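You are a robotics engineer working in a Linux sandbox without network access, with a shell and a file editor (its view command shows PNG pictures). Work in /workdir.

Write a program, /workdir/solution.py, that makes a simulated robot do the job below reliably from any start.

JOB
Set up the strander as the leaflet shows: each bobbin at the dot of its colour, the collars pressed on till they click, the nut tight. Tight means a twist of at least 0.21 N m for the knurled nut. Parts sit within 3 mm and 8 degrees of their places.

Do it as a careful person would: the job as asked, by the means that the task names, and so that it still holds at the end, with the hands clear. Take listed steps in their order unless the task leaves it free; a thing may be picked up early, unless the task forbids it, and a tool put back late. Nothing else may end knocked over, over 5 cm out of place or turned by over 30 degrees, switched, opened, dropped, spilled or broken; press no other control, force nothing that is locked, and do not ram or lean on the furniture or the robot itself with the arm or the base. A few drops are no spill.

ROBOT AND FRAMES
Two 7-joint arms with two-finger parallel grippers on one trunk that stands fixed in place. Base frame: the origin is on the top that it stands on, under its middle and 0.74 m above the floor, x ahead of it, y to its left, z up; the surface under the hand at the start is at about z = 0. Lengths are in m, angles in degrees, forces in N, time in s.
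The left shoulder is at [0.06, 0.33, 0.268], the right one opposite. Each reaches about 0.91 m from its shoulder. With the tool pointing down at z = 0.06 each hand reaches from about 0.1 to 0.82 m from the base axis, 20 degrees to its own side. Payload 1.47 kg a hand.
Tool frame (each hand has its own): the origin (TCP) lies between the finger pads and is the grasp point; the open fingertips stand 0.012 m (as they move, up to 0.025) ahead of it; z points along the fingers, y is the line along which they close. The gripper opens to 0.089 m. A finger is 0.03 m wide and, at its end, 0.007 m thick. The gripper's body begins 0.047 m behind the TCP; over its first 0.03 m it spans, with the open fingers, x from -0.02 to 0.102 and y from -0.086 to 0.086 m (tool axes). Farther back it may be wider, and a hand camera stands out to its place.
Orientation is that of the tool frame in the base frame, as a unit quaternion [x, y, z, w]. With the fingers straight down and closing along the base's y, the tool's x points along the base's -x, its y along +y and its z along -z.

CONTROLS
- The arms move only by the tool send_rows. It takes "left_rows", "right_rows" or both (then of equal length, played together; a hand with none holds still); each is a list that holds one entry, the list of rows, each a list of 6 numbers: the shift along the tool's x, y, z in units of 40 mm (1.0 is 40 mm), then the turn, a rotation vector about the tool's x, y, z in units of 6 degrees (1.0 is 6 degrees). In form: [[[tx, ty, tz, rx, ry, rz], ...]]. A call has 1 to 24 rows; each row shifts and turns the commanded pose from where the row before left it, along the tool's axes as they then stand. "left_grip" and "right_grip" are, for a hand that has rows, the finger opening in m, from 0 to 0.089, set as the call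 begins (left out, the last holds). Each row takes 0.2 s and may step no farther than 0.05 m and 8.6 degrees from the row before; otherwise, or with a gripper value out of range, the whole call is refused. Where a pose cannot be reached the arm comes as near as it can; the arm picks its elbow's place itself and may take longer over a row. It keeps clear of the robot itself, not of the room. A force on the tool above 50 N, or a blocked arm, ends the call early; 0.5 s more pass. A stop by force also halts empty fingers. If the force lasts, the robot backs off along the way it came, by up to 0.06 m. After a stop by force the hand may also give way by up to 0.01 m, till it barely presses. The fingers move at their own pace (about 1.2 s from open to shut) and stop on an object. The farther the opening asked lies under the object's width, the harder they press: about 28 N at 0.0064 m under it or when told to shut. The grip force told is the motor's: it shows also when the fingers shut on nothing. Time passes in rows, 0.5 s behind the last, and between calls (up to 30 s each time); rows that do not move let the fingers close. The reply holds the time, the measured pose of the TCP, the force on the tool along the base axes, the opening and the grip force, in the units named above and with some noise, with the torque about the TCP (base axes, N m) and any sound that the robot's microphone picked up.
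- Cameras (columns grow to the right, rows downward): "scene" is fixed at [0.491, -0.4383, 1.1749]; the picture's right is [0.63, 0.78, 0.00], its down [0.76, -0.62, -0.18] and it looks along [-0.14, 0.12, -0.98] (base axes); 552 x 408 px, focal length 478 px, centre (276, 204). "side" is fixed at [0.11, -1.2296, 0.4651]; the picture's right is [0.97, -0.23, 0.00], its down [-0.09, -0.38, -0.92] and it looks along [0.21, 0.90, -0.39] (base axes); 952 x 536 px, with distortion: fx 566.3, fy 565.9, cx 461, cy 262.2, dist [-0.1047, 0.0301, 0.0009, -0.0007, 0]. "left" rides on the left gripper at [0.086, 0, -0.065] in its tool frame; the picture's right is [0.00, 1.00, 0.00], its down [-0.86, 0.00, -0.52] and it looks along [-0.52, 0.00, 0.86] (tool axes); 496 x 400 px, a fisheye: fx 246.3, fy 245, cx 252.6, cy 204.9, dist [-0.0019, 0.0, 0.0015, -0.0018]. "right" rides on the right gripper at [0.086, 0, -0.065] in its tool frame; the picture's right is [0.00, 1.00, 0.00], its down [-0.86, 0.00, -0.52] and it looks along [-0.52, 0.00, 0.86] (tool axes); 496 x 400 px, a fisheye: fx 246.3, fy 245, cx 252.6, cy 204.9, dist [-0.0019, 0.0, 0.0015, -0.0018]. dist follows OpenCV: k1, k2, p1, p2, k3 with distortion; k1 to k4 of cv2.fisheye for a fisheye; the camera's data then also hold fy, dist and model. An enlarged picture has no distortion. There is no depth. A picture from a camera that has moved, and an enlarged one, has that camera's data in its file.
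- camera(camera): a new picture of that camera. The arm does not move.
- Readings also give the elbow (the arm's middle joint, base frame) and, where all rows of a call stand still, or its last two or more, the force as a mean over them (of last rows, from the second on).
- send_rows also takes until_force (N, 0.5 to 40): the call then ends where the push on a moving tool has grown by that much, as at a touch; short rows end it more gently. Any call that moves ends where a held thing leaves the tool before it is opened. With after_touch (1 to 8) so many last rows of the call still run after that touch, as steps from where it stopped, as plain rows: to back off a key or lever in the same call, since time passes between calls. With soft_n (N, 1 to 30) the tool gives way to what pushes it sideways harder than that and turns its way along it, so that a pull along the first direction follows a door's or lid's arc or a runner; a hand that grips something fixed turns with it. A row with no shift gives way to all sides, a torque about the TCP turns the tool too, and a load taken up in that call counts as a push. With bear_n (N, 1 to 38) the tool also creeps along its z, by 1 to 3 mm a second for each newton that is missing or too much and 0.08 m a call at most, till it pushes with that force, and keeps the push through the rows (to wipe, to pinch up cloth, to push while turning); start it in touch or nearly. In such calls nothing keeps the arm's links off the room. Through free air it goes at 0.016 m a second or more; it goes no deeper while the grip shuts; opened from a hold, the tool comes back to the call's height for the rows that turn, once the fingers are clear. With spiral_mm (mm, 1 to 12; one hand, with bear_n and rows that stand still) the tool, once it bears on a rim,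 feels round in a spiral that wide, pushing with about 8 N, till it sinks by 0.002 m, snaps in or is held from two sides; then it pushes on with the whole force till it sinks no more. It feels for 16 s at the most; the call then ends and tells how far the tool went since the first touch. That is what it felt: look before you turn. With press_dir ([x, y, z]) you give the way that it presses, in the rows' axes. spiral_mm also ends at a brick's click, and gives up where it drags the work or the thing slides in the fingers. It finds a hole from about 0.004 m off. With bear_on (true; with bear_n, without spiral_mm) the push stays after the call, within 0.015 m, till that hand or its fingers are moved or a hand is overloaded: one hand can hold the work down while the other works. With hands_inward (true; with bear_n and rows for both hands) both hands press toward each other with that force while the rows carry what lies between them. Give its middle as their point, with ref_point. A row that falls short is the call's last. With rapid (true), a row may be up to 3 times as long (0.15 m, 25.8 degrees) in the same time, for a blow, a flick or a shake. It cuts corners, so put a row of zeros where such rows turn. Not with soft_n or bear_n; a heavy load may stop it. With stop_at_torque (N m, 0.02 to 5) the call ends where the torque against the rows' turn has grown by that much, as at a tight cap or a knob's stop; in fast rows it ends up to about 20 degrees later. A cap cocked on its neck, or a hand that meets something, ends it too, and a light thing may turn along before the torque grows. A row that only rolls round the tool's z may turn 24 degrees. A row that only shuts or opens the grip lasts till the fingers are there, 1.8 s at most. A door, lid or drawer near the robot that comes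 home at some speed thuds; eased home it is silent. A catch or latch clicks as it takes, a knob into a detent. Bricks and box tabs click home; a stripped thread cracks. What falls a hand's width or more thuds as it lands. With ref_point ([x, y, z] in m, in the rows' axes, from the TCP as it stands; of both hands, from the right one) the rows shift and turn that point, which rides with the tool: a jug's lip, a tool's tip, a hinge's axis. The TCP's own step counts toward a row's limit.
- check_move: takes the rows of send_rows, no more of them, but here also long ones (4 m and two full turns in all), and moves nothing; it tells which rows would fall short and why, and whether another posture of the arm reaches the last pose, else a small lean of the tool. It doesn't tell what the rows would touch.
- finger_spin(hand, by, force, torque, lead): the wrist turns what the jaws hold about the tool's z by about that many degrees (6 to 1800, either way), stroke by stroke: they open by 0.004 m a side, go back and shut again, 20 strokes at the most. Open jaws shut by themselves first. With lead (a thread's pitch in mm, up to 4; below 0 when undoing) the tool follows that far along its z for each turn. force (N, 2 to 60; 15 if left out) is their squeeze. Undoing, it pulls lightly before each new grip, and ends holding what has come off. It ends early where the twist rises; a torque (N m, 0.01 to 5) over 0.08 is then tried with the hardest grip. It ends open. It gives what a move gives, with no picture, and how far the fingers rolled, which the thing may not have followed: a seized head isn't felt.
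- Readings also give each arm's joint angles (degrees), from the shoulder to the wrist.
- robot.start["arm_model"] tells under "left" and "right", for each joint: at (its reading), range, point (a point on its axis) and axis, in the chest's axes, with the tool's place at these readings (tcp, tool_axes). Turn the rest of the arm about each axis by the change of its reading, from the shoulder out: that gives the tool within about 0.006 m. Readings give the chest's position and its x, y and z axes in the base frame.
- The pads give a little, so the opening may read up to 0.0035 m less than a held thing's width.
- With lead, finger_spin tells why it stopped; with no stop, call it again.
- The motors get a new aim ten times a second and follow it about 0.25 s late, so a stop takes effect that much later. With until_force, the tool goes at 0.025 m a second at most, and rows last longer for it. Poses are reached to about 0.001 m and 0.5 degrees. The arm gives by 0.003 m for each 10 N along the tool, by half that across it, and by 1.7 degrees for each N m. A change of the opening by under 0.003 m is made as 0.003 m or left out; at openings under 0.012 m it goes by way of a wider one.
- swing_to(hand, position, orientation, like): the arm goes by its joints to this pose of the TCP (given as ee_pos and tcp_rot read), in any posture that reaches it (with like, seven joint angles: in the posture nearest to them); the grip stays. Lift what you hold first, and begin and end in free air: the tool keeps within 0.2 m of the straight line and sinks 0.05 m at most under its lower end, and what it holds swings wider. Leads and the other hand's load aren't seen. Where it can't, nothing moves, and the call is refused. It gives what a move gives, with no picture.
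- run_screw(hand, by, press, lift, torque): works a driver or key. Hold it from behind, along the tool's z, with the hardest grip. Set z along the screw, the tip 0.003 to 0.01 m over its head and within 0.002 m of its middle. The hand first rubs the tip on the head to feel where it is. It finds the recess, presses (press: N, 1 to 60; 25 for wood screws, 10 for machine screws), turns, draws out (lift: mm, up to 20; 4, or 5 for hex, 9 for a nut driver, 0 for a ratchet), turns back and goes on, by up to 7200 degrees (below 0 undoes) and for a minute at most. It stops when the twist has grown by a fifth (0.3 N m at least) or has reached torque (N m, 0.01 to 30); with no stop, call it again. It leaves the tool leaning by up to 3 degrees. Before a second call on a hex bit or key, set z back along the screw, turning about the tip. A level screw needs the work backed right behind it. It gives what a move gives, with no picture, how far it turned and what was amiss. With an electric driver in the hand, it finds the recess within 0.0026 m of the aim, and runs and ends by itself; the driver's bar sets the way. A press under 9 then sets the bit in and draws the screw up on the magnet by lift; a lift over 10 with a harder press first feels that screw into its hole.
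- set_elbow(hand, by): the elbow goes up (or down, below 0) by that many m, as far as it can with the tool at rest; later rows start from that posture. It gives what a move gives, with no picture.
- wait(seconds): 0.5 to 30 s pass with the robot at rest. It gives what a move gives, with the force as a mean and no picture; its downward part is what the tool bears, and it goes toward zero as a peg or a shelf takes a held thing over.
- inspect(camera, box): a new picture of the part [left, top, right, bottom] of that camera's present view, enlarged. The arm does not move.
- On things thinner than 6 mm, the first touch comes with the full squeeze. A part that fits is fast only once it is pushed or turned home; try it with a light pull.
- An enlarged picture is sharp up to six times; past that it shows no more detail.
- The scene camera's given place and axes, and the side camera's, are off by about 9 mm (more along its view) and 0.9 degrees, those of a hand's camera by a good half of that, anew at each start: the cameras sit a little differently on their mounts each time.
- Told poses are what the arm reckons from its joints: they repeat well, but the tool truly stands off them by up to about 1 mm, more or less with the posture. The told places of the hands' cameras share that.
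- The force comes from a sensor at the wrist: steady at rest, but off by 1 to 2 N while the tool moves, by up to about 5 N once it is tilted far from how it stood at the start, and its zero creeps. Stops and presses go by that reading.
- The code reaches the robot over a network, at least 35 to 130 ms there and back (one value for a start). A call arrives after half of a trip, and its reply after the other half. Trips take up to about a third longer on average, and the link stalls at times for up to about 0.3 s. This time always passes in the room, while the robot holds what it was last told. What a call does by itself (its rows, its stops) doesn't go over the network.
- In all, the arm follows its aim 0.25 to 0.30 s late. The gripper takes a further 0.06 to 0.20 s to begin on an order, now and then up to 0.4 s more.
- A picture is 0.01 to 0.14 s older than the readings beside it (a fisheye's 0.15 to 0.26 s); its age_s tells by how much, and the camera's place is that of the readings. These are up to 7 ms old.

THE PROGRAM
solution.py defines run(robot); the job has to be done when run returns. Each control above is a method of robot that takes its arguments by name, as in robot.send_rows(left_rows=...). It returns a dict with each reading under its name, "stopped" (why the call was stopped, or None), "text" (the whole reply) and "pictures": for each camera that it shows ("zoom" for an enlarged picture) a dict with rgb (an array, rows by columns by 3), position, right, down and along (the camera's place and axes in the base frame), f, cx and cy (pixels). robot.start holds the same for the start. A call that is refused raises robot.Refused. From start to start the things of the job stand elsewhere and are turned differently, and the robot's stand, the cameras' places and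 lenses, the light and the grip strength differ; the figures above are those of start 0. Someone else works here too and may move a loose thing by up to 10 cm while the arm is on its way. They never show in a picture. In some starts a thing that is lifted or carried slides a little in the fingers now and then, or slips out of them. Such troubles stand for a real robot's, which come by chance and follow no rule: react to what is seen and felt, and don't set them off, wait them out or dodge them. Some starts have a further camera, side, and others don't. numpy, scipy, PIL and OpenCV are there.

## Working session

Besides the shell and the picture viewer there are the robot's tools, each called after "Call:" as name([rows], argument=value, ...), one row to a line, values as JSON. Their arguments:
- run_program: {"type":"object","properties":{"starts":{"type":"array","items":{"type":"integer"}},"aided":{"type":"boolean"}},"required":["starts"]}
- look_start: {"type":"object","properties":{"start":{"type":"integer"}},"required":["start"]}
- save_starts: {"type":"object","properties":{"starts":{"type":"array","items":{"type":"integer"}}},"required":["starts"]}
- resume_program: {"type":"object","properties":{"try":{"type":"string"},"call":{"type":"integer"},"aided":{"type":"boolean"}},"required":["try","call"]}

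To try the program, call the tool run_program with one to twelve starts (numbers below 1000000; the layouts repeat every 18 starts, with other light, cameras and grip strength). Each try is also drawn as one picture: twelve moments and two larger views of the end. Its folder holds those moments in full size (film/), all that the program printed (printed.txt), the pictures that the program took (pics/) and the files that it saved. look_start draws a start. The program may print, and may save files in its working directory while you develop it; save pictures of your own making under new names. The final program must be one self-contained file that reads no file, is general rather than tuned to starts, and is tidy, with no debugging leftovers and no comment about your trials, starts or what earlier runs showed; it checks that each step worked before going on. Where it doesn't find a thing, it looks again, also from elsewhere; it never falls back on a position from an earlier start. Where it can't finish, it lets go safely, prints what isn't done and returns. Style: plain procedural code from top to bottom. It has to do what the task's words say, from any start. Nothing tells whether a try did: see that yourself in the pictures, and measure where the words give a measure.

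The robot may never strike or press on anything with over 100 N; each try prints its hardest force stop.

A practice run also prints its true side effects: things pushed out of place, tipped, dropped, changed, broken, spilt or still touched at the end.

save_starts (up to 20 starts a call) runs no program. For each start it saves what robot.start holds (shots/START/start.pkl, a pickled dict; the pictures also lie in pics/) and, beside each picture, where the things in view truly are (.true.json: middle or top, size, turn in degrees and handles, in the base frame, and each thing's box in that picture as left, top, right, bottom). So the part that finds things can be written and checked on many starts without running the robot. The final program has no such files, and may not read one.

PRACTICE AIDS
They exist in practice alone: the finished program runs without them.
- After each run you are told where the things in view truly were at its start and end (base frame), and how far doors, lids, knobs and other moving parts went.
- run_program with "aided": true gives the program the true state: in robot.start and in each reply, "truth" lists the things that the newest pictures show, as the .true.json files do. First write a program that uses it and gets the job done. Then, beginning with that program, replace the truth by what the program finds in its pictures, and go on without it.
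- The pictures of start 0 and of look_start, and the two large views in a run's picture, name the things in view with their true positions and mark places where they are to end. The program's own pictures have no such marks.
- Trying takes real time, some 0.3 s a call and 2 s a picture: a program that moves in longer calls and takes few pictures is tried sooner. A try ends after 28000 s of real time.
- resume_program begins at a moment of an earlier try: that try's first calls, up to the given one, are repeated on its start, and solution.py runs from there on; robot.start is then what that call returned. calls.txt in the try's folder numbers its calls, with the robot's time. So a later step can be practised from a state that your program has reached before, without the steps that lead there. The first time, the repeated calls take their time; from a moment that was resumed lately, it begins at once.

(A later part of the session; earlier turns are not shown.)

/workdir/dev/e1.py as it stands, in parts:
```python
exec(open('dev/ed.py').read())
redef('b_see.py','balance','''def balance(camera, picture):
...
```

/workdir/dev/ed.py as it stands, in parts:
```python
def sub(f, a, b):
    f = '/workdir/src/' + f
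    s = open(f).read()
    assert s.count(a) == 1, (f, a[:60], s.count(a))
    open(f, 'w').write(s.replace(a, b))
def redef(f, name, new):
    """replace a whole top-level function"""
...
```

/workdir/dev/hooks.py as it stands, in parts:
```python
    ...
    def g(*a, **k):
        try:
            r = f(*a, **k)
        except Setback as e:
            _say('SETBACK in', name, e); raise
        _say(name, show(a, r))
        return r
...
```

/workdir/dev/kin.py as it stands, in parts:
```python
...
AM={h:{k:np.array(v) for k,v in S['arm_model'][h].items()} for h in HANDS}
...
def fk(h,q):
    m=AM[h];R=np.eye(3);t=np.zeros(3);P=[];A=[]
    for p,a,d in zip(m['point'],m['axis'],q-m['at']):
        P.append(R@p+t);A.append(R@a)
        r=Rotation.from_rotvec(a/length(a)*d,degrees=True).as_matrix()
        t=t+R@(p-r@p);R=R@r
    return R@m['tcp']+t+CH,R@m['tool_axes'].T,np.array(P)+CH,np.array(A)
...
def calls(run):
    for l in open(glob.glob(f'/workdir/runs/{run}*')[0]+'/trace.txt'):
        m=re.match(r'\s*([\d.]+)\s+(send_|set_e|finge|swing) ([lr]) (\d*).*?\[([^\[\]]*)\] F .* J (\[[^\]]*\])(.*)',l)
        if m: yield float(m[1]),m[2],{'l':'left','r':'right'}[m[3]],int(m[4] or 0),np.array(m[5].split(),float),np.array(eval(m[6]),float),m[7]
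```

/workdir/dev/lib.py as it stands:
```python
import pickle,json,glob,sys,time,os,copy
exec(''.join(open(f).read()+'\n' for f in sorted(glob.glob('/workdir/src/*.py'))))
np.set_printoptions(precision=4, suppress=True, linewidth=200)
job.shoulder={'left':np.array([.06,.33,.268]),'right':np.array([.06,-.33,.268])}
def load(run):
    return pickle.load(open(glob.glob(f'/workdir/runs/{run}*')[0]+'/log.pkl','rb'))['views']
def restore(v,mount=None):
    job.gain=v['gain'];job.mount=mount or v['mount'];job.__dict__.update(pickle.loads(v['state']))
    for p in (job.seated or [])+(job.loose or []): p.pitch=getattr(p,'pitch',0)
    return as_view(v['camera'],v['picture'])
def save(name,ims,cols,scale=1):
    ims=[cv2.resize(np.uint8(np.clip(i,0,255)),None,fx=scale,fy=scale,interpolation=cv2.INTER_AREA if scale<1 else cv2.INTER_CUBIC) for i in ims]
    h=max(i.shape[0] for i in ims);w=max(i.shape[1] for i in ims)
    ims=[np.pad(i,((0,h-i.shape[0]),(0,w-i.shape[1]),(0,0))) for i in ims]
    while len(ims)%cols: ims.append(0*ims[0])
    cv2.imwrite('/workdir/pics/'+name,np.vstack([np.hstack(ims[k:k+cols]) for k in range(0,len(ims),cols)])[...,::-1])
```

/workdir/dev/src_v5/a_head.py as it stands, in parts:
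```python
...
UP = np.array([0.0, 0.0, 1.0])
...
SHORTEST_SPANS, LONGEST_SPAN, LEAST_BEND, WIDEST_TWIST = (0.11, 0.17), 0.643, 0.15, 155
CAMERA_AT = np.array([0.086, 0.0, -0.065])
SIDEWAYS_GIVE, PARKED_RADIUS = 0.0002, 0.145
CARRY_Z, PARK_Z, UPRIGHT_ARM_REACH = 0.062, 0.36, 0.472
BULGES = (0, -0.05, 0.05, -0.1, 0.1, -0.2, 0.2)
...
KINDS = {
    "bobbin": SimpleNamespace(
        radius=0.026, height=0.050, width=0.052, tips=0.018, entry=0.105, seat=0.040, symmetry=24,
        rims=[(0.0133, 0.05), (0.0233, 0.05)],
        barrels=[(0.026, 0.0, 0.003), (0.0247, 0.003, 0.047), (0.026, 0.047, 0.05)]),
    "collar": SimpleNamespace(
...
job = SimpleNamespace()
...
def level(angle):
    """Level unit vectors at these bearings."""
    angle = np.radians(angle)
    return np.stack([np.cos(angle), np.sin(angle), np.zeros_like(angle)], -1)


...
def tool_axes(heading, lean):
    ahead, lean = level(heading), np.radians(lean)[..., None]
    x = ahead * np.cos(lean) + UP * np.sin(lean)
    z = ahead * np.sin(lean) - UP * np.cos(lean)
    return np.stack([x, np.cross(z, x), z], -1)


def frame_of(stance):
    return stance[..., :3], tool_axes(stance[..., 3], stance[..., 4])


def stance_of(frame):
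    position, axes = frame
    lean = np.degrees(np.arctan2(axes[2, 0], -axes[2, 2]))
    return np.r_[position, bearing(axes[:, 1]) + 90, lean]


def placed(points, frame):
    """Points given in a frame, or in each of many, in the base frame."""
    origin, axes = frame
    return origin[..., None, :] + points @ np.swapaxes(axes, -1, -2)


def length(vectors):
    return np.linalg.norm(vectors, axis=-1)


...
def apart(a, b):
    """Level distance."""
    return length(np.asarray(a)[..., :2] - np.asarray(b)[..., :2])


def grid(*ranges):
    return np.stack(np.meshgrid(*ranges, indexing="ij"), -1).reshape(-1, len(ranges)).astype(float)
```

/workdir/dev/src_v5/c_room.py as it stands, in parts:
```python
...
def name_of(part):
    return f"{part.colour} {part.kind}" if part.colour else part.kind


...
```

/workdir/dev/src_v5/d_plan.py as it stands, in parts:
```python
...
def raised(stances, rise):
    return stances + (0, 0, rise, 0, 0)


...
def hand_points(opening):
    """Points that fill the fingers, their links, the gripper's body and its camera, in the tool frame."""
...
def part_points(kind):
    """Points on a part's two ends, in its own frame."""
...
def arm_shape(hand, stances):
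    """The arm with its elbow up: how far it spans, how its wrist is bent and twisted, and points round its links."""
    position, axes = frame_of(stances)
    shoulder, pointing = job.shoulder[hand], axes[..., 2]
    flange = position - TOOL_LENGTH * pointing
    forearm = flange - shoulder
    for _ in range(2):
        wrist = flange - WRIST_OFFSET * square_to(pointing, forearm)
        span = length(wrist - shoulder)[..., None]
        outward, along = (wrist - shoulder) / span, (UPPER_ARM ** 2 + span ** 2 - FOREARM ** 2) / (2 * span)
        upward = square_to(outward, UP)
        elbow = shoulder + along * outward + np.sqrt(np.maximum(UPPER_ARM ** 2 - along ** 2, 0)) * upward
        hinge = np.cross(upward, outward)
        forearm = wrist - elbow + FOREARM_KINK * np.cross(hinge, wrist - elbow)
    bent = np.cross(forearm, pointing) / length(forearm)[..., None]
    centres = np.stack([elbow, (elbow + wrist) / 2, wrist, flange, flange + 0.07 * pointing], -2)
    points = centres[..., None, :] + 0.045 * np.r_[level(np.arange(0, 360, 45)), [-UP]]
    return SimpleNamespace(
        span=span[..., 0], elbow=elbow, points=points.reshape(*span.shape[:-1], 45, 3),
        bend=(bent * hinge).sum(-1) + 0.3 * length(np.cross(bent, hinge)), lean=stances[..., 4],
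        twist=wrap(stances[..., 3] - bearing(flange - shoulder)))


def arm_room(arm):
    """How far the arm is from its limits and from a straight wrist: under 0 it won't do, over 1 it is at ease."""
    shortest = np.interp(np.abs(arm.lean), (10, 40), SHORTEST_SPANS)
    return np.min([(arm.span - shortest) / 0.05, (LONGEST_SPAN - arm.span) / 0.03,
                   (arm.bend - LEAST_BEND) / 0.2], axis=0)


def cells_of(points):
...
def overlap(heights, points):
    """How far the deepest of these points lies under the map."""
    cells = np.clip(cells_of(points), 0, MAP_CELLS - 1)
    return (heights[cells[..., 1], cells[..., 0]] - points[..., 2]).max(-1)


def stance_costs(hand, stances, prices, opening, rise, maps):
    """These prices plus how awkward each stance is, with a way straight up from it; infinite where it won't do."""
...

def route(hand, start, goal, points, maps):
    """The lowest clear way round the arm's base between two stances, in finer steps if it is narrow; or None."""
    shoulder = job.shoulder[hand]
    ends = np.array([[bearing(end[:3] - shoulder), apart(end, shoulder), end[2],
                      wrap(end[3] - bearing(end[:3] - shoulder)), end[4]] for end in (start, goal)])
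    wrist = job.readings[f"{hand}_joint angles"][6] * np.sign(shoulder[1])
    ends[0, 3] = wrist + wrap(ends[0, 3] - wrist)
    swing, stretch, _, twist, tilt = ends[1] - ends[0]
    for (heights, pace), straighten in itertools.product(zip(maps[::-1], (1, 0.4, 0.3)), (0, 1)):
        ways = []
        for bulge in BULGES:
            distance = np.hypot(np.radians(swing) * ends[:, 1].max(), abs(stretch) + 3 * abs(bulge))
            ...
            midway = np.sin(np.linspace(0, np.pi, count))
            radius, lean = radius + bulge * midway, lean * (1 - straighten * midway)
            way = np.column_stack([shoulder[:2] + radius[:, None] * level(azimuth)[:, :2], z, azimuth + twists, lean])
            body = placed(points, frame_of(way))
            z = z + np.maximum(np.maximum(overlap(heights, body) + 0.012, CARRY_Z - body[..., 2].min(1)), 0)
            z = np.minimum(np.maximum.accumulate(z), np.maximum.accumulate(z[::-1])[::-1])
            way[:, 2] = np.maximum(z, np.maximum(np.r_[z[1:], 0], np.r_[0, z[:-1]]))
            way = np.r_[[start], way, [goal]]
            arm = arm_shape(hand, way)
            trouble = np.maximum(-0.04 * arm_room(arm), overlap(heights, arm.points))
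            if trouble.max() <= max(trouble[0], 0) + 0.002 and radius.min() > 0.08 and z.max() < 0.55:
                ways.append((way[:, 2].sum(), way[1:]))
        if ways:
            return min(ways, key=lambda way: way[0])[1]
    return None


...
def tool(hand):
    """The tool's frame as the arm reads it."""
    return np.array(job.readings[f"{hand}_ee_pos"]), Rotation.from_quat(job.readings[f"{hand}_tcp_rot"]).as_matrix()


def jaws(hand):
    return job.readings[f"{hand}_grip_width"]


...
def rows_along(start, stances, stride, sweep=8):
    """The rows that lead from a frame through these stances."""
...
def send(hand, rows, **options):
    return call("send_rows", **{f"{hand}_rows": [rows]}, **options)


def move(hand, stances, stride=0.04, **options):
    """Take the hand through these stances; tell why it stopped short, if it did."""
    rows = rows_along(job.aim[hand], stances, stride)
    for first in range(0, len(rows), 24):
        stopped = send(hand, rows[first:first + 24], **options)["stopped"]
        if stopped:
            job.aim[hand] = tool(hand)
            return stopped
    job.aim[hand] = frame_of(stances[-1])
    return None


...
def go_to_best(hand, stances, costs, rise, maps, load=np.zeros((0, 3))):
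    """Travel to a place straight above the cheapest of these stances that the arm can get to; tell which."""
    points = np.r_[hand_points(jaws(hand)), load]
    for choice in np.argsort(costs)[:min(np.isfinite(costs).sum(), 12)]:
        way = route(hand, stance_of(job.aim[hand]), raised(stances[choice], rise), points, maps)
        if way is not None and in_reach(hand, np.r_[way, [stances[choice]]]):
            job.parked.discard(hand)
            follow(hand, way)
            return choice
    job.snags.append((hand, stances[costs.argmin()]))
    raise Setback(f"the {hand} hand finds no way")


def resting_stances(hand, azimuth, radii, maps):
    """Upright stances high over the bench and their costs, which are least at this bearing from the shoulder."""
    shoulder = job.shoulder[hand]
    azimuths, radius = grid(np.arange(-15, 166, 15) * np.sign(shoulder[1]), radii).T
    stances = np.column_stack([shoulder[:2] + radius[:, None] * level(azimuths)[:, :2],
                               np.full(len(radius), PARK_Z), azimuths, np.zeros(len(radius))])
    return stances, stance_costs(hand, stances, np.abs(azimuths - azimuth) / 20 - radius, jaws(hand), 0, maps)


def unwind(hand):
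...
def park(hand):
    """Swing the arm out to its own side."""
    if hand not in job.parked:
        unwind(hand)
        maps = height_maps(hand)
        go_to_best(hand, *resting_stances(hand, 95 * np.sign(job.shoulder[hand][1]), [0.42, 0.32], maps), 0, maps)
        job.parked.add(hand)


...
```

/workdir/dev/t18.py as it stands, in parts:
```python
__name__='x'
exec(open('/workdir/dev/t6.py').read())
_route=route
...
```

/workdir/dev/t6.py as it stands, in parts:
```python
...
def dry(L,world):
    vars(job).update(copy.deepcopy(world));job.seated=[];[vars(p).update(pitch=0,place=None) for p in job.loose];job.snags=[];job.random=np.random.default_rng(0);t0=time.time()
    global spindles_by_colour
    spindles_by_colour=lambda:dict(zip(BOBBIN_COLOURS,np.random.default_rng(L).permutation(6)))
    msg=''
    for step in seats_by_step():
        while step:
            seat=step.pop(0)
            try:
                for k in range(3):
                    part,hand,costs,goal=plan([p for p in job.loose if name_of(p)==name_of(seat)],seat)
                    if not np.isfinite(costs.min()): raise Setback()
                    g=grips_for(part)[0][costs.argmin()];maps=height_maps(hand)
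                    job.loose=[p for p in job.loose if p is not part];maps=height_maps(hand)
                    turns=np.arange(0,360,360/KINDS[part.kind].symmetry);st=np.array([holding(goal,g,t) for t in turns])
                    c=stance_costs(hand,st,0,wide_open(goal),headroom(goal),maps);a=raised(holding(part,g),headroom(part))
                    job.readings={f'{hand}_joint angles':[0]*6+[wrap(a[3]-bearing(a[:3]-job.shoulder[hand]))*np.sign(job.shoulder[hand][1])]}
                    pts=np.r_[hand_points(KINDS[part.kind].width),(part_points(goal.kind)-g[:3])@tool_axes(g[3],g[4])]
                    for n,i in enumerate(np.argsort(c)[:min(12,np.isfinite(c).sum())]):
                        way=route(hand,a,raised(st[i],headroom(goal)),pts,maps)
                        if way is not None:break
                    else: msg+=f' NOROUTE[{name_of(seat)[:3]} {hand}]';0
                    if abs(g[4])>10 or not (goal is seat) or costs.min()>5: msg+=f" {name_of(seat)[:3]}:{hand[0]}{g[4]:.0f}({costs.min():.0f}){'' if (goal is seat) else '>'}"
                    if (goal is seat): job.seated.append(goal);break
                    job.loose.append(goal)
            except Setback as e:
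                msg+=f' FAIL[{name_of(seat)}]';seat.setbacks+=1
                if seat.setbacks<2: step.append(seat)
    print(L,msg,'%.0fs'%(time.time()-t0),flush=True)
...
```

```bash
cd /workdir; grep -n "blocked" runs/032_start123/trace.txt | cut -c1-260 | grep -v SETBACK
```

```text
134: 202.4    send_ r 17  [ 0.343  -0.1088  0.2524 60.0999  0.3966] F [0.1, 0.0, -0.1] w 0.062 J [45, -23, -6, 135, -3, 67, -20] ['the right forearm leant on something, up to 44 N', 'stopped in row 16 (right hand): the arm was blocked (forearm on something out
152: 229.8    send_ r 1  [ 0.4802 -0.3201  0.3555  1.0354 -0.6937] F [0.2, 0.0, 0.8] w 0.062 J [41, -13, -34, 107, -8, 85, 7] ['the right forearm leant on something, up to 55 N', 'stopped in row 1 (right hand): the arm was blocked (forearm on something outside
164: 247.2    send_ r 1  [ 0.4805 -0.321   0.3551  1.2622 -0.35  ] F [0.1, 0.2, 0.3] w 0.062 J [40, -13, -33, 107, -8, 84, 7] ['the right forearm leant on something, up to 49 N', 'stopped in row 1 (right hand): the arm was blocked (forearm on something outside
181: 261.4    send_ r 9  [ 0.4839 -0.3232  0.3578 -0.2292  0.0002] F [0.3, 0.2, 0.5] w 0.062 J [39, -13, -33, 107, -7, 84, 7] ['the right forearm leant on something, up to 43 N', 'stopped in row 9 (right hand): the arm was blocked (forearm on something outside
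797:1008.7    send_ r 12  [ 0.2837 -0.1639  0.1966 70.049  -0.6007] F [0.0, -0.7, 0.2] w 0.0 J [23, -38, 13, 154, 8, 64, -41] ['the right forearm leant on something, up to 51 N', 'stopped in row 12 (right hand): the arm was blocked (forearm on something outsid
1179:1610.4    send_ r 3  [ 0.2982 -0.0206  0.1375 35.6034 34.334 ] F [0.6, -0.6, 0.4] w 0.034 J [68, -19, -22, 160, -78, 13, 83] ['the right forearm leant on something, up to 48 N', 'stopped in row 3 (right hand): the arm was blocked (forearm on something out
1186:1611.9    send_ r 1  [ 0.2974 -0.0219  0.1478 35.6561 33.8136] F [1.2, -0.9, 0.3] w 0.034 J [70, -22, -22, 161, -71, 15, 76] ['the right forearm leant on something, up to 53 N', 'stopped in row 1 (right hand): the arm was blocked (forearm on something out
1191:1613.0    send_ r 1  [ 0.2973 -0.0222  0.1474 35.8635 33.4405] F [0.5, -1.0, 0.1] w 0.034 J [70, -22, -22, 161, -69, 16, 75] ['the right forearm leant on something, up to 63 N', 'stopped in row 1 (right hand): the arm was blocked (forearm on something out
1196:1614.1    send_ r 1  [ 0.2969 -0.0218  0.1476 35.9815 33.3225] F [0.7, -0.8, -0.3] w 0.034 J [70, -22, -22, 161, -69, 16, 74] ['the right forearm leant on something, up to 43 N', 'stopped in row 1 (right hand): the arm was blocked (forearm on something ou
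1201:1615.2    send_ r 1  [ 0.2964 -0.0216  0.1475 36.2559 33.0125] F [0.6, -0.7, 0.1] w 0.034 J [70, -22, -23, 161, -68, 16, 73] ['the right forearm leant on something, up to 40 N', 'stopped in row 1 (right hand): the arm was blocked (forearm on something out
1204:1616.7    send_ r 1  [ 0.2965 -0.0224  0.147  36.2278 32.6262] F [1.2, -1.2, 0.1] w 0.034 J [71, -22, -23, 161, -67, 17, 72] ['the right forearm leant on something, up to 45 N', 'stopped in row 1 (right hand): the arm was blocked (forearm on something out
1206:1617.6    send_ r 6  [ 0.2964 -0.0228  0.1467 36.4636 32.3852] F [0.9, -1.1, 0.1] w 0.034 J [71, -22, -23, 161, -66, 17, 71] ['the right forearm leant on something, up to 46 N', 'stopped in row 2 (right hand): the arm was blocked (forearm on something out
```

```bash
cd /workdir && cat dev/seg.sh; python3 - <<'E'
import pickle
exec(open('/workdir/dev/lib.py').read())
s=pickle.load(open('runs/032_start123/state16.pkl','rb'))
print(s['strander'],s['leaflet'],s['wall_yaw'],s['wall'],s['shoulder'])
E
```

```text
#!/bin/bash
# seg.sh run t0 t1 [width]
awk -v a=$2 -v b=$3 '$1>=a && $1<=b' $(ls -d /workdir/runs/$1*|head -1)/trace.txt | grep -vE "NOT IN|park" | sed -E "s/  +/ /g; s/np.float64//g; s/array//g; s/\[ /[/g; s/ \]/]/g; s/, /,/g; s/the force on the tool changed by as much.*/TOUCH/; s/stopped in row/row/; s/; the commanded pose.*//; s/,'press_dir': \[[^]]*\]//; s/true-believed \(tool\)//" | { [ -z "$J" ] && sed -E "s/ J \[[^]]*\]//" || cat; } | cut -c1-${4:-190}
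namespace(centre=array([ 0.5507, -0.0256,  0.    ]), yaw=np.float64(-0.03638723400578367), shift={'right': array([0., 0., 0.]), 'left': array([-0.0001,  0.0007,  0.    ])}) namespace(foot=array([ 0.4617, -0.2437,  0.    ]), yaw=np.float64(-92.6811215949641)) -90.03638723400579 (array([[-1.4496, -0.492 ],
       [-1.4505, -2.0244],
       [ 2.5495, -2.0269],
       [ 2.5504, -0.4946]]), 2.0) {'left': array([0.06  , 0.33  , 0.2679]), 'right': array([ 0.06  , -0.33  ,  0.2679])}
```

```bash
cd /workdir && J=1 dev/seg.sh 032 192 266 170 | grep -v picture | head -70
```

```text
 193.0 send_ r 24 {'until_force': 5,'soft_n': 2} [0.5504 0.0618 0.0808 60.0012 0.355] F [-0.1,0.6,-1.4] w 0.0512 J [47,40,-11,86,9,55,-27] ["row 24 (right hand): TOUCH
 193.0 lower 0.1 mm
 194.1 send_ r 1 {'right_grip': 0.062} [0.5505 0.0619 0.081 60.0012 0.355] F [-0.1,0.1,0.2] w 0.062 J [47,40,-11,86,9,55,-27] 
 195.3 send_ r 3 [0.5502 0.0617 0.1658 60.001 0.2977] F [-0.1,0.1,0.4] w 0.062 J [47,34,-11,81,7,66,-25] 
 196.5 measure ('bobbin',([0.6,-0.1,0.5]),(45.0),1.0)
 196.5 is_seated ('red bobbin',np.True_)
 196.5 mount ==== DONE red bobbin
 196.5 recover 
 196.5 ---- state 2 blue bobbin
 197.8 send_ r 1 [0.5504 0.0623 0.1721 60.0009 0.4543] F [0.0,-0.1,0.1] w 0.062 J [47,34,-11,80,7,66,-25] 
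 202.4 send_ r 17 [0.343 -0.1088 0.2524 60.0999 0.3966] F [0.1,0.0,-0.1] w 0.062 J [45,-23,-6,135,-3,67,-20] ['the right forearm leant on something,up to 44 N','row 16 (r
 202.4 SETBACK in look_at the right hand was row 16 (right hand): the arm was blocked (forearm on something outside)
 205.6 send_ r 12 [0.5397 -0.1169 0.2502 60.1382 9.7237] F [0.1,0.1,-0.2] w 0.062 J [38,4,-17,111,9,58,-43] 
 208.7 send_ r 12 [0.7567 -0.2214 0.2483 60.2191 20.1257] F [-0.1,0.2,0.0] w 0.062 J [13,42,-17,60,30,71,-66] 
 209.6 send_ r 1 [0.7566 -0.2224 0.2476 60.1042 20.0792] F [0.1,0.1,0.5] w 0.062 J [13,42,-17,60,30,71,-66] 
 210.7 look_at (([0.8007,-0.1458,0.]),13)
 210.7 strays_in ('blue bobbin',[])
 215.4 send_ r 16 [0.5657 0.0173 0.2566 59.8797 10.4894] F [0.0,-0.1,-0.2] w 0.062 J [48,21,-18,89,13,63,-34] 
 219.2 send_ r 16 [0.3016 0.1256 0.2638 60.1011 -0.1721] F [0.2,0.0,0.5] w 0.062 J [68,8,-6,102,1,71,2] 
 220.1 send_ r 1 [0.3016 0.1255 0.2636 60.1009 -0.2139] F [-0.1,0.2,0.3] w 0.062 J [68,8,-6,102,1,71,2] 
 221.2 look_at (([0.3008,0.1245,0.]),13)
 221.2 strays_in ('blue bobbin',[])
 225.6 send_ r 14 [0.4613 -0.0888 0.3155 30.1281 -0.1617] F [0.3,0.4,0.2] w 0.062 J [50,-2,-19,105,0,77,1] 
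 228.9 send_ r 13 [0.4806 -0.3205 0.3556 1.0347 -0.5791] F [-0.1,0.0,0.4] w 0.062 J [41,-13,-34,107,-8,85,7] ['the right forearm leant on something,up to 44 N']
 229.8 send_ r 1 [0.4802 -0.3201 0.3555 1.0354 -0.6937] F [0.2,0.0,0.8] w 0.062 J [41,-13,-34,107,-8,85,7] ['the right forearm leant on something,up to 55 N','row 1 (righ
 229.8 SETBACK in look_at the right hand was row 1 (right hand): the arm was blocked (forearm on something outside)
 233.2 send_ r 13 [0.5443 -0.1297 0.3135 0.8062 4.5864] F [0.4,0.0,0.5] w 0.062 J [47,6,-25,98,1,73,21] ['the right forearm leant on something,up to 10 N']
 236.5 send_ r 13 [0.5069 0.1239 0.2629 -0.2383 9.9844] F [0.1,0.3,0.6] w 0.062 J [62,28,-19,76,2,69,45] 
 237.4 send_ r 1 [0.5063 0.1242 0.2596 -0.1142 9.9842] F [0.1,0.2,0.3] w 0.062 J [62,28,-18,77,2,69,45] 
 238.5 look_at (([0.5508,0.1244,0.]),14)
 238.5 plan ('blue bobbin',([0.6588,0.1724,0.]),'left','cost 0.7',([345.,0.]),'to',([0.475 ,0.0182,0.04]))
 243.1 send_ r 14 [0.5471 -0.1266 0.3132 0.0155 5.1583] F [0.1,0.7,0.4] w 0.062 J [46,6,-24,98,1,72,22] 
 246.3 send_ r 13 [0.4805 -0.3223 0.355 1.0342 -0.5781] F [-0.1,0.1,0.1] w 0.062 J [40,-13,-34,107,-8,84,7] ['the right forearm leant on something,up to 36 N']
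 247.2 send_ r 1 [0.4805 -0.321 0.3551 1.2622 -0.35] F [0.1,0.2,0.3] w 0.062 J [40,-13,-33,107,-8,84,7] ['the right forearm leant on something,up to 49 N','row 1 (right h
 247.2 SETBACK in look_at the right hand was row 1 (right hand): the arm was blocked (forearm on something outside)
 247.2 SETBACK in find the right hand was row 1 (right hand): the arm was blocked (forearm on something outside)
 247.2 SETBACK in mount the right hand was row 1 (right hand): the arm was blocked (forearm on something outside)
 247.2 recover 
 247.2 ---- state 3 blue bobbin
 250.1 send_ r 10 [0.5234 -0.169 0.2782 -6.8812 -0.2357] F [-0.2,0.6,0.2] w 0.062 J [44,3,-26,106,2,72,25] ['the right forearm leant on something,up to 14 N']
 252.6 send_ r 9 [0.508 0.0082 0.1917 -15.174 -0.0985] F [0.1,-0.6,1.0] w 0.062 J [55,20,-21,98,8,63,47] 
 253.4 send_ r 1 [0.5075 0.009 0.1818 -15.0602 -0.2123] F [-0.1,0.3,0.5] w 0.062 J [55,21,-20,99,8,62,47] 
 254.6 measure ('bobbin',None,None,0.23)
 254.6 is_seated ('blue bobbin',False)
 254.6 plan ('blue bobbin',([0.6588,0.1724,0.]),'left','cost 1.1',([0.,0.]),'to',([0.475 ,0.0182,0.04]))
 256.1 send_ r 1 [0.5073 0.0085 0.1918 -15.1741 -0.2272] F [0.1,0.1,0.3] w 0.062 J [55,20,-21,98,8,63,47] 
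 258.8 send_ r 10 [0.5247 -0.1746 0.2794 -7.4531 -0.1292] F [-0.6,0.1,0.1] w 0.062 J [44,3,-26,106,1,72,25] 
 261.4 send_ r 9 [0.4839 -0.3232 0.3578 -0.2292 0.0002] F [0.3,0.2,0.5] w 0.062 J [39,-13,-33,107,-7,84,7] ['the right forearm leant on something,up to 43 N','row 9 (righ
 261.4 SETBACK in look_at the right hand was row 9 (right hand): the arm was blocked (forearm on something outside)
 261.4 SETBACK in find the right hand was row 9 (right hand): the arm was blocked (forearm on something outside)
 261.4 SETBACK in mount the right hand was row 9 (right hand): the arm was blocked (forearm on something outside)
 261.4 recover 
 261.4 ---- state 4 yellow bobbin
 261.4 plan ('yellow bobbin',([0.8667,-0.0108,0.]),'right','cost 16.8',([30.,42.]),'to',([0.7,-0.2,0.]))
 264.9 send_ r 12 [0.654 -0.2095 0.2768 7.2574 10.1216] F [0.4,0.7,0.8] w 0.062 J [37,20,-30,89,10,64,-2] ['the right forearm leant on something,up to 7 N']
```

```bash
cd /workdir && cat > dev/t19.py <<'E'
exec(open('/workdir/dev/kin.py').read())
print({k:AM['right'][k] for k in ('at','point','axis')})
print({k:AM['left'][k] for k in ('at','point','axis')})
for t,c,h,n,st,q,rest in calls('032'):
    if h!='right': continue
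    p,R,P,A=fk(h,q)
    hit='leant' in rest
    f=P[4]-P[3]; 
    # forearm frame: a = joint 5 axis, b = joint 4 axis, c = a x b
    a,b=A[4],A[3]; cc=np.cross(a,b); d=np.array([0,-1,0.])
    if hit or P[3][1]<-0.40: print('%7.1f'%t,'HIT' if hit else '   ','elbow',P[3].round(3),'model',arm_shape(h,st).elbow.round(3),'wall dir in link (along5, hinge, cross)',np.round([d@a,d@b,d@cc],2),'gap %.3f'%(P[3][1]+0.4925))
E
python3 dev/t19.py | cut -c1-200 | head -70
```

```text
{'at': array([-48.72, -39.4 ,  12.37, 113.68,   8.05, 104.89, 142.95]), 'point': array([[ 0.06  , -0.33  ,  0.    ],
       [ 0.06  , -0.33  ,  0.    ],
       [-0.0627, -0.1902,  0.2264],
       [-0.0281, -0.2126,  0.259 ],
       [ 0.227 , -0.3912,  0.4213],
       [ 0.227 , -0.3912,  0.4213],
       [ 0.2876, -0.437 ,  0.3244]]), 'axis': array([[ 0.    ,  0.    ,  1.    ],
       [ 0.7515,  0.6598,  0.    ],
       [-0.4188,  0.477 ,  0.7727],
       [ 0.6249,  0.7688, -0.1359],
       [ 0.7716, -0.5816,  0.2575],
       [ 0.602 ,  0.7985, -0.0006],
       [ 0.0001, -0.0008, -1.    ]])}
{'at': array([  39.65,   -0.17,    5.76,   91.64,    0.01,   88.55, -134.65]), 'point': array([[ 0.06  ,  0.33  ,  0.    ],
       [ 0.06  ,  0.33  ,  0.    ],
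       [ 0.0593,  0.3306,  0.293 ],
       [ 0.0962,  0.2932,  0.2932],
       [ 0.3379,  0.0479,  0.3619],
       [ 0.3379,  0.0479,  0.3619],
       [ 0.3912, -0.0062,  0.2648]]), 'axis': array([[ 0.    ,  0.    , -1.    ],
       [ 0.6381,  0.7699,  0.    ],
       [ 0.0023, -0.0019, -1.    ],
       [ 0.7122,  0.702 ,  0.0003],
       [-0.7017,  0.712 ,  0.0257],
       [ 0.7122,  0.702 ,  0.0001],
       [ 0.0002, -0.0003,  1.    ]])}
  202.4 HIT elbow [ 0.017 -0.381  0.558] model [ 0.009 -0.37   0.559] wall dir in link (along5, hinge, cross) [-0.6  -0.77 -0.21] gap 0.112
  228.9 HIT elbow [ 0.062 -0.368  0.563] model [ 0.058 -0.33   0.566] wall dir in link (along5, hinge, cross) [-0.15 -0.98  0.11] gap 0.125
  229.8 HIT elbow [ 0.062 -0.368  0.563] model [ 0.058 -0.33   0.566] wall dir in link (along5, hinge, cross) [-0.15 -0.98  0.11] gap 0.125
  233.2 HIT elbow [ 0.129 -0.288  0.554] model [ 0.133 -0.299  0.555] wall dir in link (along5, hinge, cross) [-0.36 -0.93 -0.13] gap 0.204
  246.3 HIT elbow [ 0.061 -0.368  0.563] model [ 0.058 -0.33   0.566] wall dir in link (along5, hinge, cross) [-0.13 -0.99  0.11] gap 0.125
  247.2 HIT elbow [ 0.061 -0.367  0.563] model [ 0.057 -0.33   0.566] wall dir in link (along5, hinge, cross) [-0.15 -0.98  0.11] gap 0.126
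  250.1 HIT elbow [ 0.121 -0.303  0.558] model [ 0.122 -0.308  0.558] wall dir in link (along5, hinge, cross) [-0.29 -0.95 -0.12] gap 0.189
  261.4 HIT elbow [ 0.06  -0.367  0.563] model [ 0.059 -0.33   0.566] wall dir in link (along5, hinge, cross) [-0.13 -0.99  0.11] gap 0.126
  264.9 HIT elbow [ 0.19  -0.265  0.528] model [ 0.195 -0.302  0.532] wall dir in link (along5, hinge, cross) [-0.09 -0.97 -0.2 ] gap 0.227
 1008.7 HIT elbow [-0.074 -0.374  0.53 ] model [-0.048 -0.411  0.533] wall dir in link (along5, hinge, cross) [-0.44 -0.83 -0.35] gap 0.119
 1517.1     elbow [-0.03  -0.4    0.543] model [ 0.009 -0.424  0.546] wall dir in link (along5, hinge, cross) [-0.55 -0.47 -0.69] gap 0.092
 1518.0     elbow [-0.03  -0.4    0.543] model [ 0.009 -0.424  0.546] wall dir in link (along5, hinge, cross) [-0.55 -0.47 -0.69] gap 0.092
 1521.1     elbow [-0.03  -0.4    0.543] model [ 0.011 -0.42   0.547] wall dir in link (along5, hinge, cross) [-0.54 -0.47 -0.7 ] gap 0.092
 1522.0     elbow [-0.03  -0.4    0.543] model [ 0.01  -0.421  0.547] wall dir in link (along5, hinge, cross) [-0.54 -0.47 -0.7 ] gap 0.092
 1528.6     elbow [-0.03  -0.4    0.543] model [ 0.01  -0.422  0.547] wall dir in link (along5, hinge, cross) [-0.54 -0.47 -0.7 ] gap 0.092
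 1529.7     elbow [-0.033 -0.403  0.541] model [ 0.007 -0.428  0.544] wall dir in link (along5, hinge, cross) [-0.56 -0.47 -0.68] gap 0.089
 1610.4 HIT elbow [ 0.06  -0.383  0.561] model [ 0.049 -0.342  0.565] wall dir in link (along5, hinge, cross) [-0.51 -0.68 -0.53] gap 0.109
 1611.9 HIT elbow [ 0.056 -0.398  0.558] model [ 0.035 -0.354  0.564] wall dir in link (along5, hinge, cross) [-0.55 -0.64 -0.53] gap 0.095
 1613.0 HIT elbow [ 0.056 -0.398  0.558] model [ 0.035 -0.354  0.564] wall dir in link (along5, hinge, cross) [-0.55 -0.64 -0.53] gap 0.095
 1614.1 HIT elbow [ 0.056 -0.398  0.558] model [ 0.034 -0.355  0.564] wall dir in link (along5, hinge, cross) [-0.55 -0.64 -0.53] gap 0.095
 1615.2 HIT elbow [ 0.057 -0.398  0.558] model [ 0.034 -0.355  0.563] wall dir in link (along5, hinge, cross) [-0.55 -0.66 -0.52] gap 0.094
 1616.7 HIT elbow [ 0.058 -0.398  0.558] model [ 0.033 -0.356  0.563] wall dir in link (along5, hinge, cross) [-0.56 -0.64 -0.53] gap 0.094
 1617.6 HIT elbow [ 0.058 -0.398  0.558] model [ 0.033 -0.356  0.563] wall dir in link (along5, hinge, cross) [-0.56 -0.64 -0.53] gap 0.094
```

```bash
cd /workdir && cat > dev/t20.py <<'E'
exec(open('/workdir/dev/kin.py').read())
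R=[]
for run in sorted(glob.glob('runs/02[45]*'))+glob.glob('runs/032*'):
    last={}
    for t,c,h,n,st,q,rest in calls(run[5:]):
        p,_,P,A=fk(h,q); d=length(P[3]-arm_shape(h,st).elbow)
        if c=='set_e' and h in last: R.append((last[h],d,q[1],q[2]))
        last[h]=d
R=np.array(R);print(len(R),np.percentile(R[:,0],[0,10,50,90,100]),np.percentile(R[:,1],[0,10,50,90,100]))
print(R[np.argsort(R[:,0])][:25])
E
python3 dev/t20.py; grep -h "set_e" runs/032*/trace.txt | cut -c100-330 | sort | uniq -c | sort -rn | head -5
```

```text
1003 [0.0382 0.0437 0.0638 0.1333 0.409 ] [0.0021 0.0199 0.0453 0.0681 0.2024]
[[  0.0382   0.0177  47.      10.    ]
 [  0.0392   0.0391 -14.     -32.    ]
 [  0.0392   0.0391 -14.     -32.    ]
 [  0.0393   0.0419 -16.     -30.    ]
 [  0.0394   0.0394 -33.      14.    ]
 [  0.0397   0.0397 -38.      13.    ]
 [  0.04     0.0399  16.      38.    ]
 [  0.0402   0.0403  23.      27.    ]
 [  0.0402   0.0403  17.      38.    ]
 [  0.0402   0.0403  14.      43.    ]
 [  0.0404   0.0401 -60.       9.    ]
 [  0.0405   0.0405 -16.     -29.    ]
 [  0.0407   0.0407  18.      31.    ]
 [  0.0407   0.0388 -69.      -6.    ]
 [  0.0407   0.0406 -57.      -8.    ]
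 [  0.0408   0.0409  21.      30.    ]
 [  0.0408   0.0408  31.      24.    ]
 [  0.0409   0.0409 -58.       8.    ]
 [  0.0409   0.0409 -58.       8.    ]
 [  0.0409   0.0399 -23.      19.    ]
 [  0.041    0.0397 -48.       9.    ]
 [  0.041    0.0401 -14.     -33.    ]
 [  0.041    0.041  -16.      29.    ]
 [  0.041    0.041  -30.      15.    ]
 [  0.041    0.041  -14.     -34.    ]]
      1 w 0.0887 J [48, 27, -18, 94, 9, 62, 132] ['right hand out of reach, approached as far as the arm can: row 1']
      1 w 0.0512 J [1, 43, 18, 88, -3, 22, -20] ['left hand out of reach, approached as far as the arm can: row 1']
      1 w 0.0512 J [-4, 36, 22, 97, 18, 29, -62] ['left hand out of reach, approached as far as the arm can: row 1']
      1 w 0.0512 J [-3, 40, 22, 94, 7, 24, -40] ['left hand out of reach, approached as far as the arm can: row 1']
      1 w 0.0508 J [-1, 19, 23, 105, 3, 59, -100] ['right hand out of reach, approached as far as the arm can: row 1']
```

```bash
cd /workdir && cat > dev/e2.py <<'E'
exec(open('dev/ed.py').read())
sub('a_head.py','''SIDEWAYS_GIVE, PARKED_RADIUS = 0.0002, 0.145
''','''SIDEWAYS_GIVE, PARKED_RADIUS, MOTOR_RADIUS, SHOULDER_RADIUS, SHOULDER_Z = 0.0002, 0.145, 0.065, 0.135, 0.17
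''')
sub('d_plan.py','''    """The arm with its elbow up: how far it spans, how its wrist is bent and twisted, and points round its links."""
''','''    """The arm with its elbow up: how far it spans, how its wrist is bent and twisted, and points round its links.

    The elbow's motor stands out to the arm's own side, and may swing farther out where the arm is drawn in.
    """
''')
sub('d_plan.py','''    return SimpleNamespace(
        span=span[..., 0], elbow=elbow, points=''','''    ahead = ((elbow - shoulder) * np.cross(hinge, UP)).sum(-1, keepdims=True)
    motor = elbow + np.sign(shoulder[1]) * hinge * np.interp(ahead, (0.05, 0.15), (0.115, 0.07))
    return SimpleNamespace(
        span=span[..., 0], elbow=elbow, motor=motor, points=''')
redef('d_plan.py','arm_room','''def arm_room(arm):
    """How far the arm is from its limits, a straight wrist and the wall: under 0 it won't do, over 1 it is at ease."""
    shortest = np.interp(np.abs(arm.lean), (10, 40), SHORTEST_SPANS)
    off_wall = (job.wall[0][0] - arm.motor[..., :2]) @ level(job.wall_yaw)[:2]
    return np.min([(arm.span - shortest) / 0.05, (LONGEST_SPAN - arm.span) / 0.03,
                   (arm.bend - LEAST_BEND) / 0.2, (off_wall - MOTOR_RADIUS) / 0.02], axis=0)
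''')
sub('d_plan.py','''def route(hand, start, goal, points, maps):
    """The lowest clear way round the arm's base between two stances, in finer steps if it is narrow; or None."""
    shoulder = job.shoulder[hand]
''','''def route(hand, start, goal, load, maps):
    """The lowest clear way round the arm's base between two stances, in finer steps if it is narrow; or None."""
    shoulder, points = job.shoulder[hand], np.r_[load, hand_points(jaws(hand))]
''')
sub('d_plan.py','''            arm = arm_shape(hand, way)
            trouble = np.maximum(-0.04 * arm_room(arm), overlap(heights, arm.points))
''','''            arm, carried = arm_shape(hand, way), placed(load, frame_of(way))
            grazing = np.minimum(SHOULDER_RADIUS - apart(carried, shoulder), carried[..., 2] - SHOULDER_Z)
            trouble = np.max([-0.04 * arm_room(arm), overlap(heights, arm.points), grazing.max(1, initial=-1)], axis=0)
''')
sub('d_plan.py','''    points = np.r_[hand_points(jaws(hand)), load]
    for choice''','''    for choice''')
sub('d_plan.py','raised(stances[choice], rise), points, maps)','raised(stances[choice], rise), load, maps)')
sub('d_plan.py','''    """Take the hand through these stances; tell why it stopped short, if it did."""
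    rows = rows_along(job.aim[hand], stances, stride)
    for first in range(0, len(rows), 24):
        stopped = send(hand, rows[first:first + 24], **options)["stopped"]
        if stopped:
            job.aim[hand] = tool(hand)
            return stopped
''','''    """Take the hand through these stances; tell why it stopped short, if it did. A blocked arm goes back a little."""
    rows, way = rows_along(job.aim[hand], stances, stride), np.r_[[stance_of(job.aim[hand])], stances]
    for first in range(0, len(rows), 24):
        stopped = send(hand, rows[first:first + 24], **options)["stopped"]
        if stopped and "blocked" in stopped:
            job.snags.append((hand, way[-1]))
            passed = way[length(way[:-1, :3] - tool(hand)[0]).argmin()::-1]
            send(hand, rows_along(tool(hand), passed, 0.02, 4)[:4])
        if stopped:
            job.aim[hand] = tool(hand)
            return stopped
''')
redef('d_plan.py','resting_stances','''def resting_stances(hand, azimuth, radii, maps):
    """Upright stances high over the bench and their costs, least at this bearing from the shoulder and the first radius."""
    shoulder = job.shoulder[hand]
    azimuths, radius = grid(np.arange(-45, 166, 5) * np.sign(shoulder[1]), radii).T
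    stances = np.column_stack([shoulder[:2] + radius[:, None] * level(azimuths)[:, :2],
                               np.full(len(radius), PARK_Z), azimuths, np.zeros(len(radius))])
    prices = np.abs(azimuths - azimuth) / 10 + 2 * np.abs(radius - radii[0])
    return stances, stance_costs(hand, stances, prices, jaws(hand), 0, maps)
''')
sub('d_plan.py','''        go_to_best(hand, *resting_stances(hand, 95 * np.sign(job.shoulder[hand][1]), [0.42, 0.32], maps), 0, maps)
''','''        outward = 95 * np.sign(job.shoulder[hand][1])
        go_to_best(hand, *resting_stances(hand, outward, [0.42, 0.32, 0.59], maps), 0, maps)
''')
E
python3 dev/e2.py; python3 - <<'E'
import re
s=open('/workdir/dev/t6.py').read()
s=s.replace("pts=np.r_[hand_points(KINDS[part.kind].width),(part_points(goal.kind)-g[:3])@tool_axes(g[3],g[4])]","pts=(part_points(goal.kind)-0.01*UP-g[:3])@tool_axes(g[3],g[4]);job.readings[f'{hand}_grip_width']=KINDS[part.kind].width")
s=s.replace("                    if abs(g[4])>10","                    if way is not None and way[:,2].max()>0.3: msg+=f' HIGH[{name_of(seat)[:3]} {way[:,2].max():.2f}]'\n                    if abs(g[4])>10")
open('/workdir/dev/t6.py','w').write(s)
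E
python3 -c "
import pickle
W=pickle.load(open('/workdir/dev/worlds.pkl','rb'));print(W[15]['wall'],W[15].keys())
for n in (15,33,51,2013,2031,2049,2067,2085):
    s=pickle.load(open(f'/workdir/shots/{n}/start.pkl','rb'));print(n,s['right_ee_pos'],s['right_joint angles'],s['right_elbow'],s['chest position'])
"; export OMP_NUM_THREADS=1; python3 dev/t6.py 0 2 4 6 8 10 12 14 16 > /tmp/a0.txt 2>&1 & python3 dev/t6.py 1 3 5 7 9 11 13 15 17 > /tmp/a1.txt 2>&1; wait; cat /tmp/a0.txt /tmp/a1.txt | cut -c1-220
```

```text
(array([[-1.452     , -0.46337468],
       [-1.452     , -2.024     ],
       [ 2.548     , -2.024     ],
       [ 2.548     , -0.46337468]]), 2.0) dict_keys(['strander', 'leaflet', 'wall_yaw', 'wall', 'bench', 'bench_points', 'loose'])
15 [0.4235, -0.3435, 0.3857] [-60.9, -31.6, 41.3, 111.0, 20.3, 93.6, 157.2] [0.0318, -0.208, 0.5379] [-0.0, -0.0001, 0.268]
33 [0.326, -0.2168, 0.3731] [17.2, -35.8, 3.8, 124.7, 2.3, 91.1, -159.7] [-0.0638, -0.365, 0.5358] [-0.0001, -0.0002, 0.2678]
51 [0.396, -0.306, 0.4144] [-58.8, -37.2, 39.1, 108.6, 22.8, 100.9, 158.7] [0.0132, -0.189, 0.526] [-0.0001, 0.0001, 0.2679]
2013 [0.3315, -0.208, 0.3527] [18.3, -35.0, 4.0, 127.6, 2.3, 87.3, -158.5] [-0.06, -0.3663, 0.538] [-0.0, 0.0002, 0.268]
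2031 [0.3294, -0.2114, 0.3613] [17.9, -35.2, 3.9, 126.3, 2.3, 88.9, -158.9] [-0.0612, -0.365, 0.538] [0.0001, 0.0, 0.268]
2049 [0.3109, -0.2383, 0.4457] [15.7, -35.0, 2.4, 111.6, 1.5, 103.3, -161.9] [-0.0609, -0.3621, 0.5379] [-0.0001, -0.0, 0.2679]
2067 [0.3306, -0.2098, 0.3862] [17.9, -33.8, 3.9, 121.2, 2.2, 92.5, -158.7] [-0.0549, -0.3629, 0.5411] [-0.0001, -0.0001, 0.2681]
2085 [0.3185, -0.2275, 0.4193] [16.4, -35.1, 3.1, 116.3, 1.9, 98.7, -160.8] [-0.0608, -0.3629, 0.5381] [-0.0001, -0.0001, 0.268]
0  FAIL[collar] FAIL[collar] 4s
2  4s
4  col:l0(15)> 5s
6  5s
8  blu:l-20(6) 6s
10  6s
12  FAIL[collar] FAIL[collar] HIGH[pla 0.31] 5s
14  5s
16  5s
1  col:r-20(6) 5s
3  6s
5  blu:l-20(5) bro:l-20(6) bri:r-10(8) die:r-20(7) 7s
7  6s
9  5s
11  4s
13  FAIL[collar] FAIL[collar] 5s
15  yel:r42(20)> bro:l20(9)> whi:r20(5) 5s
17  bro:l-20(7) col:r-20(6) 5s
```

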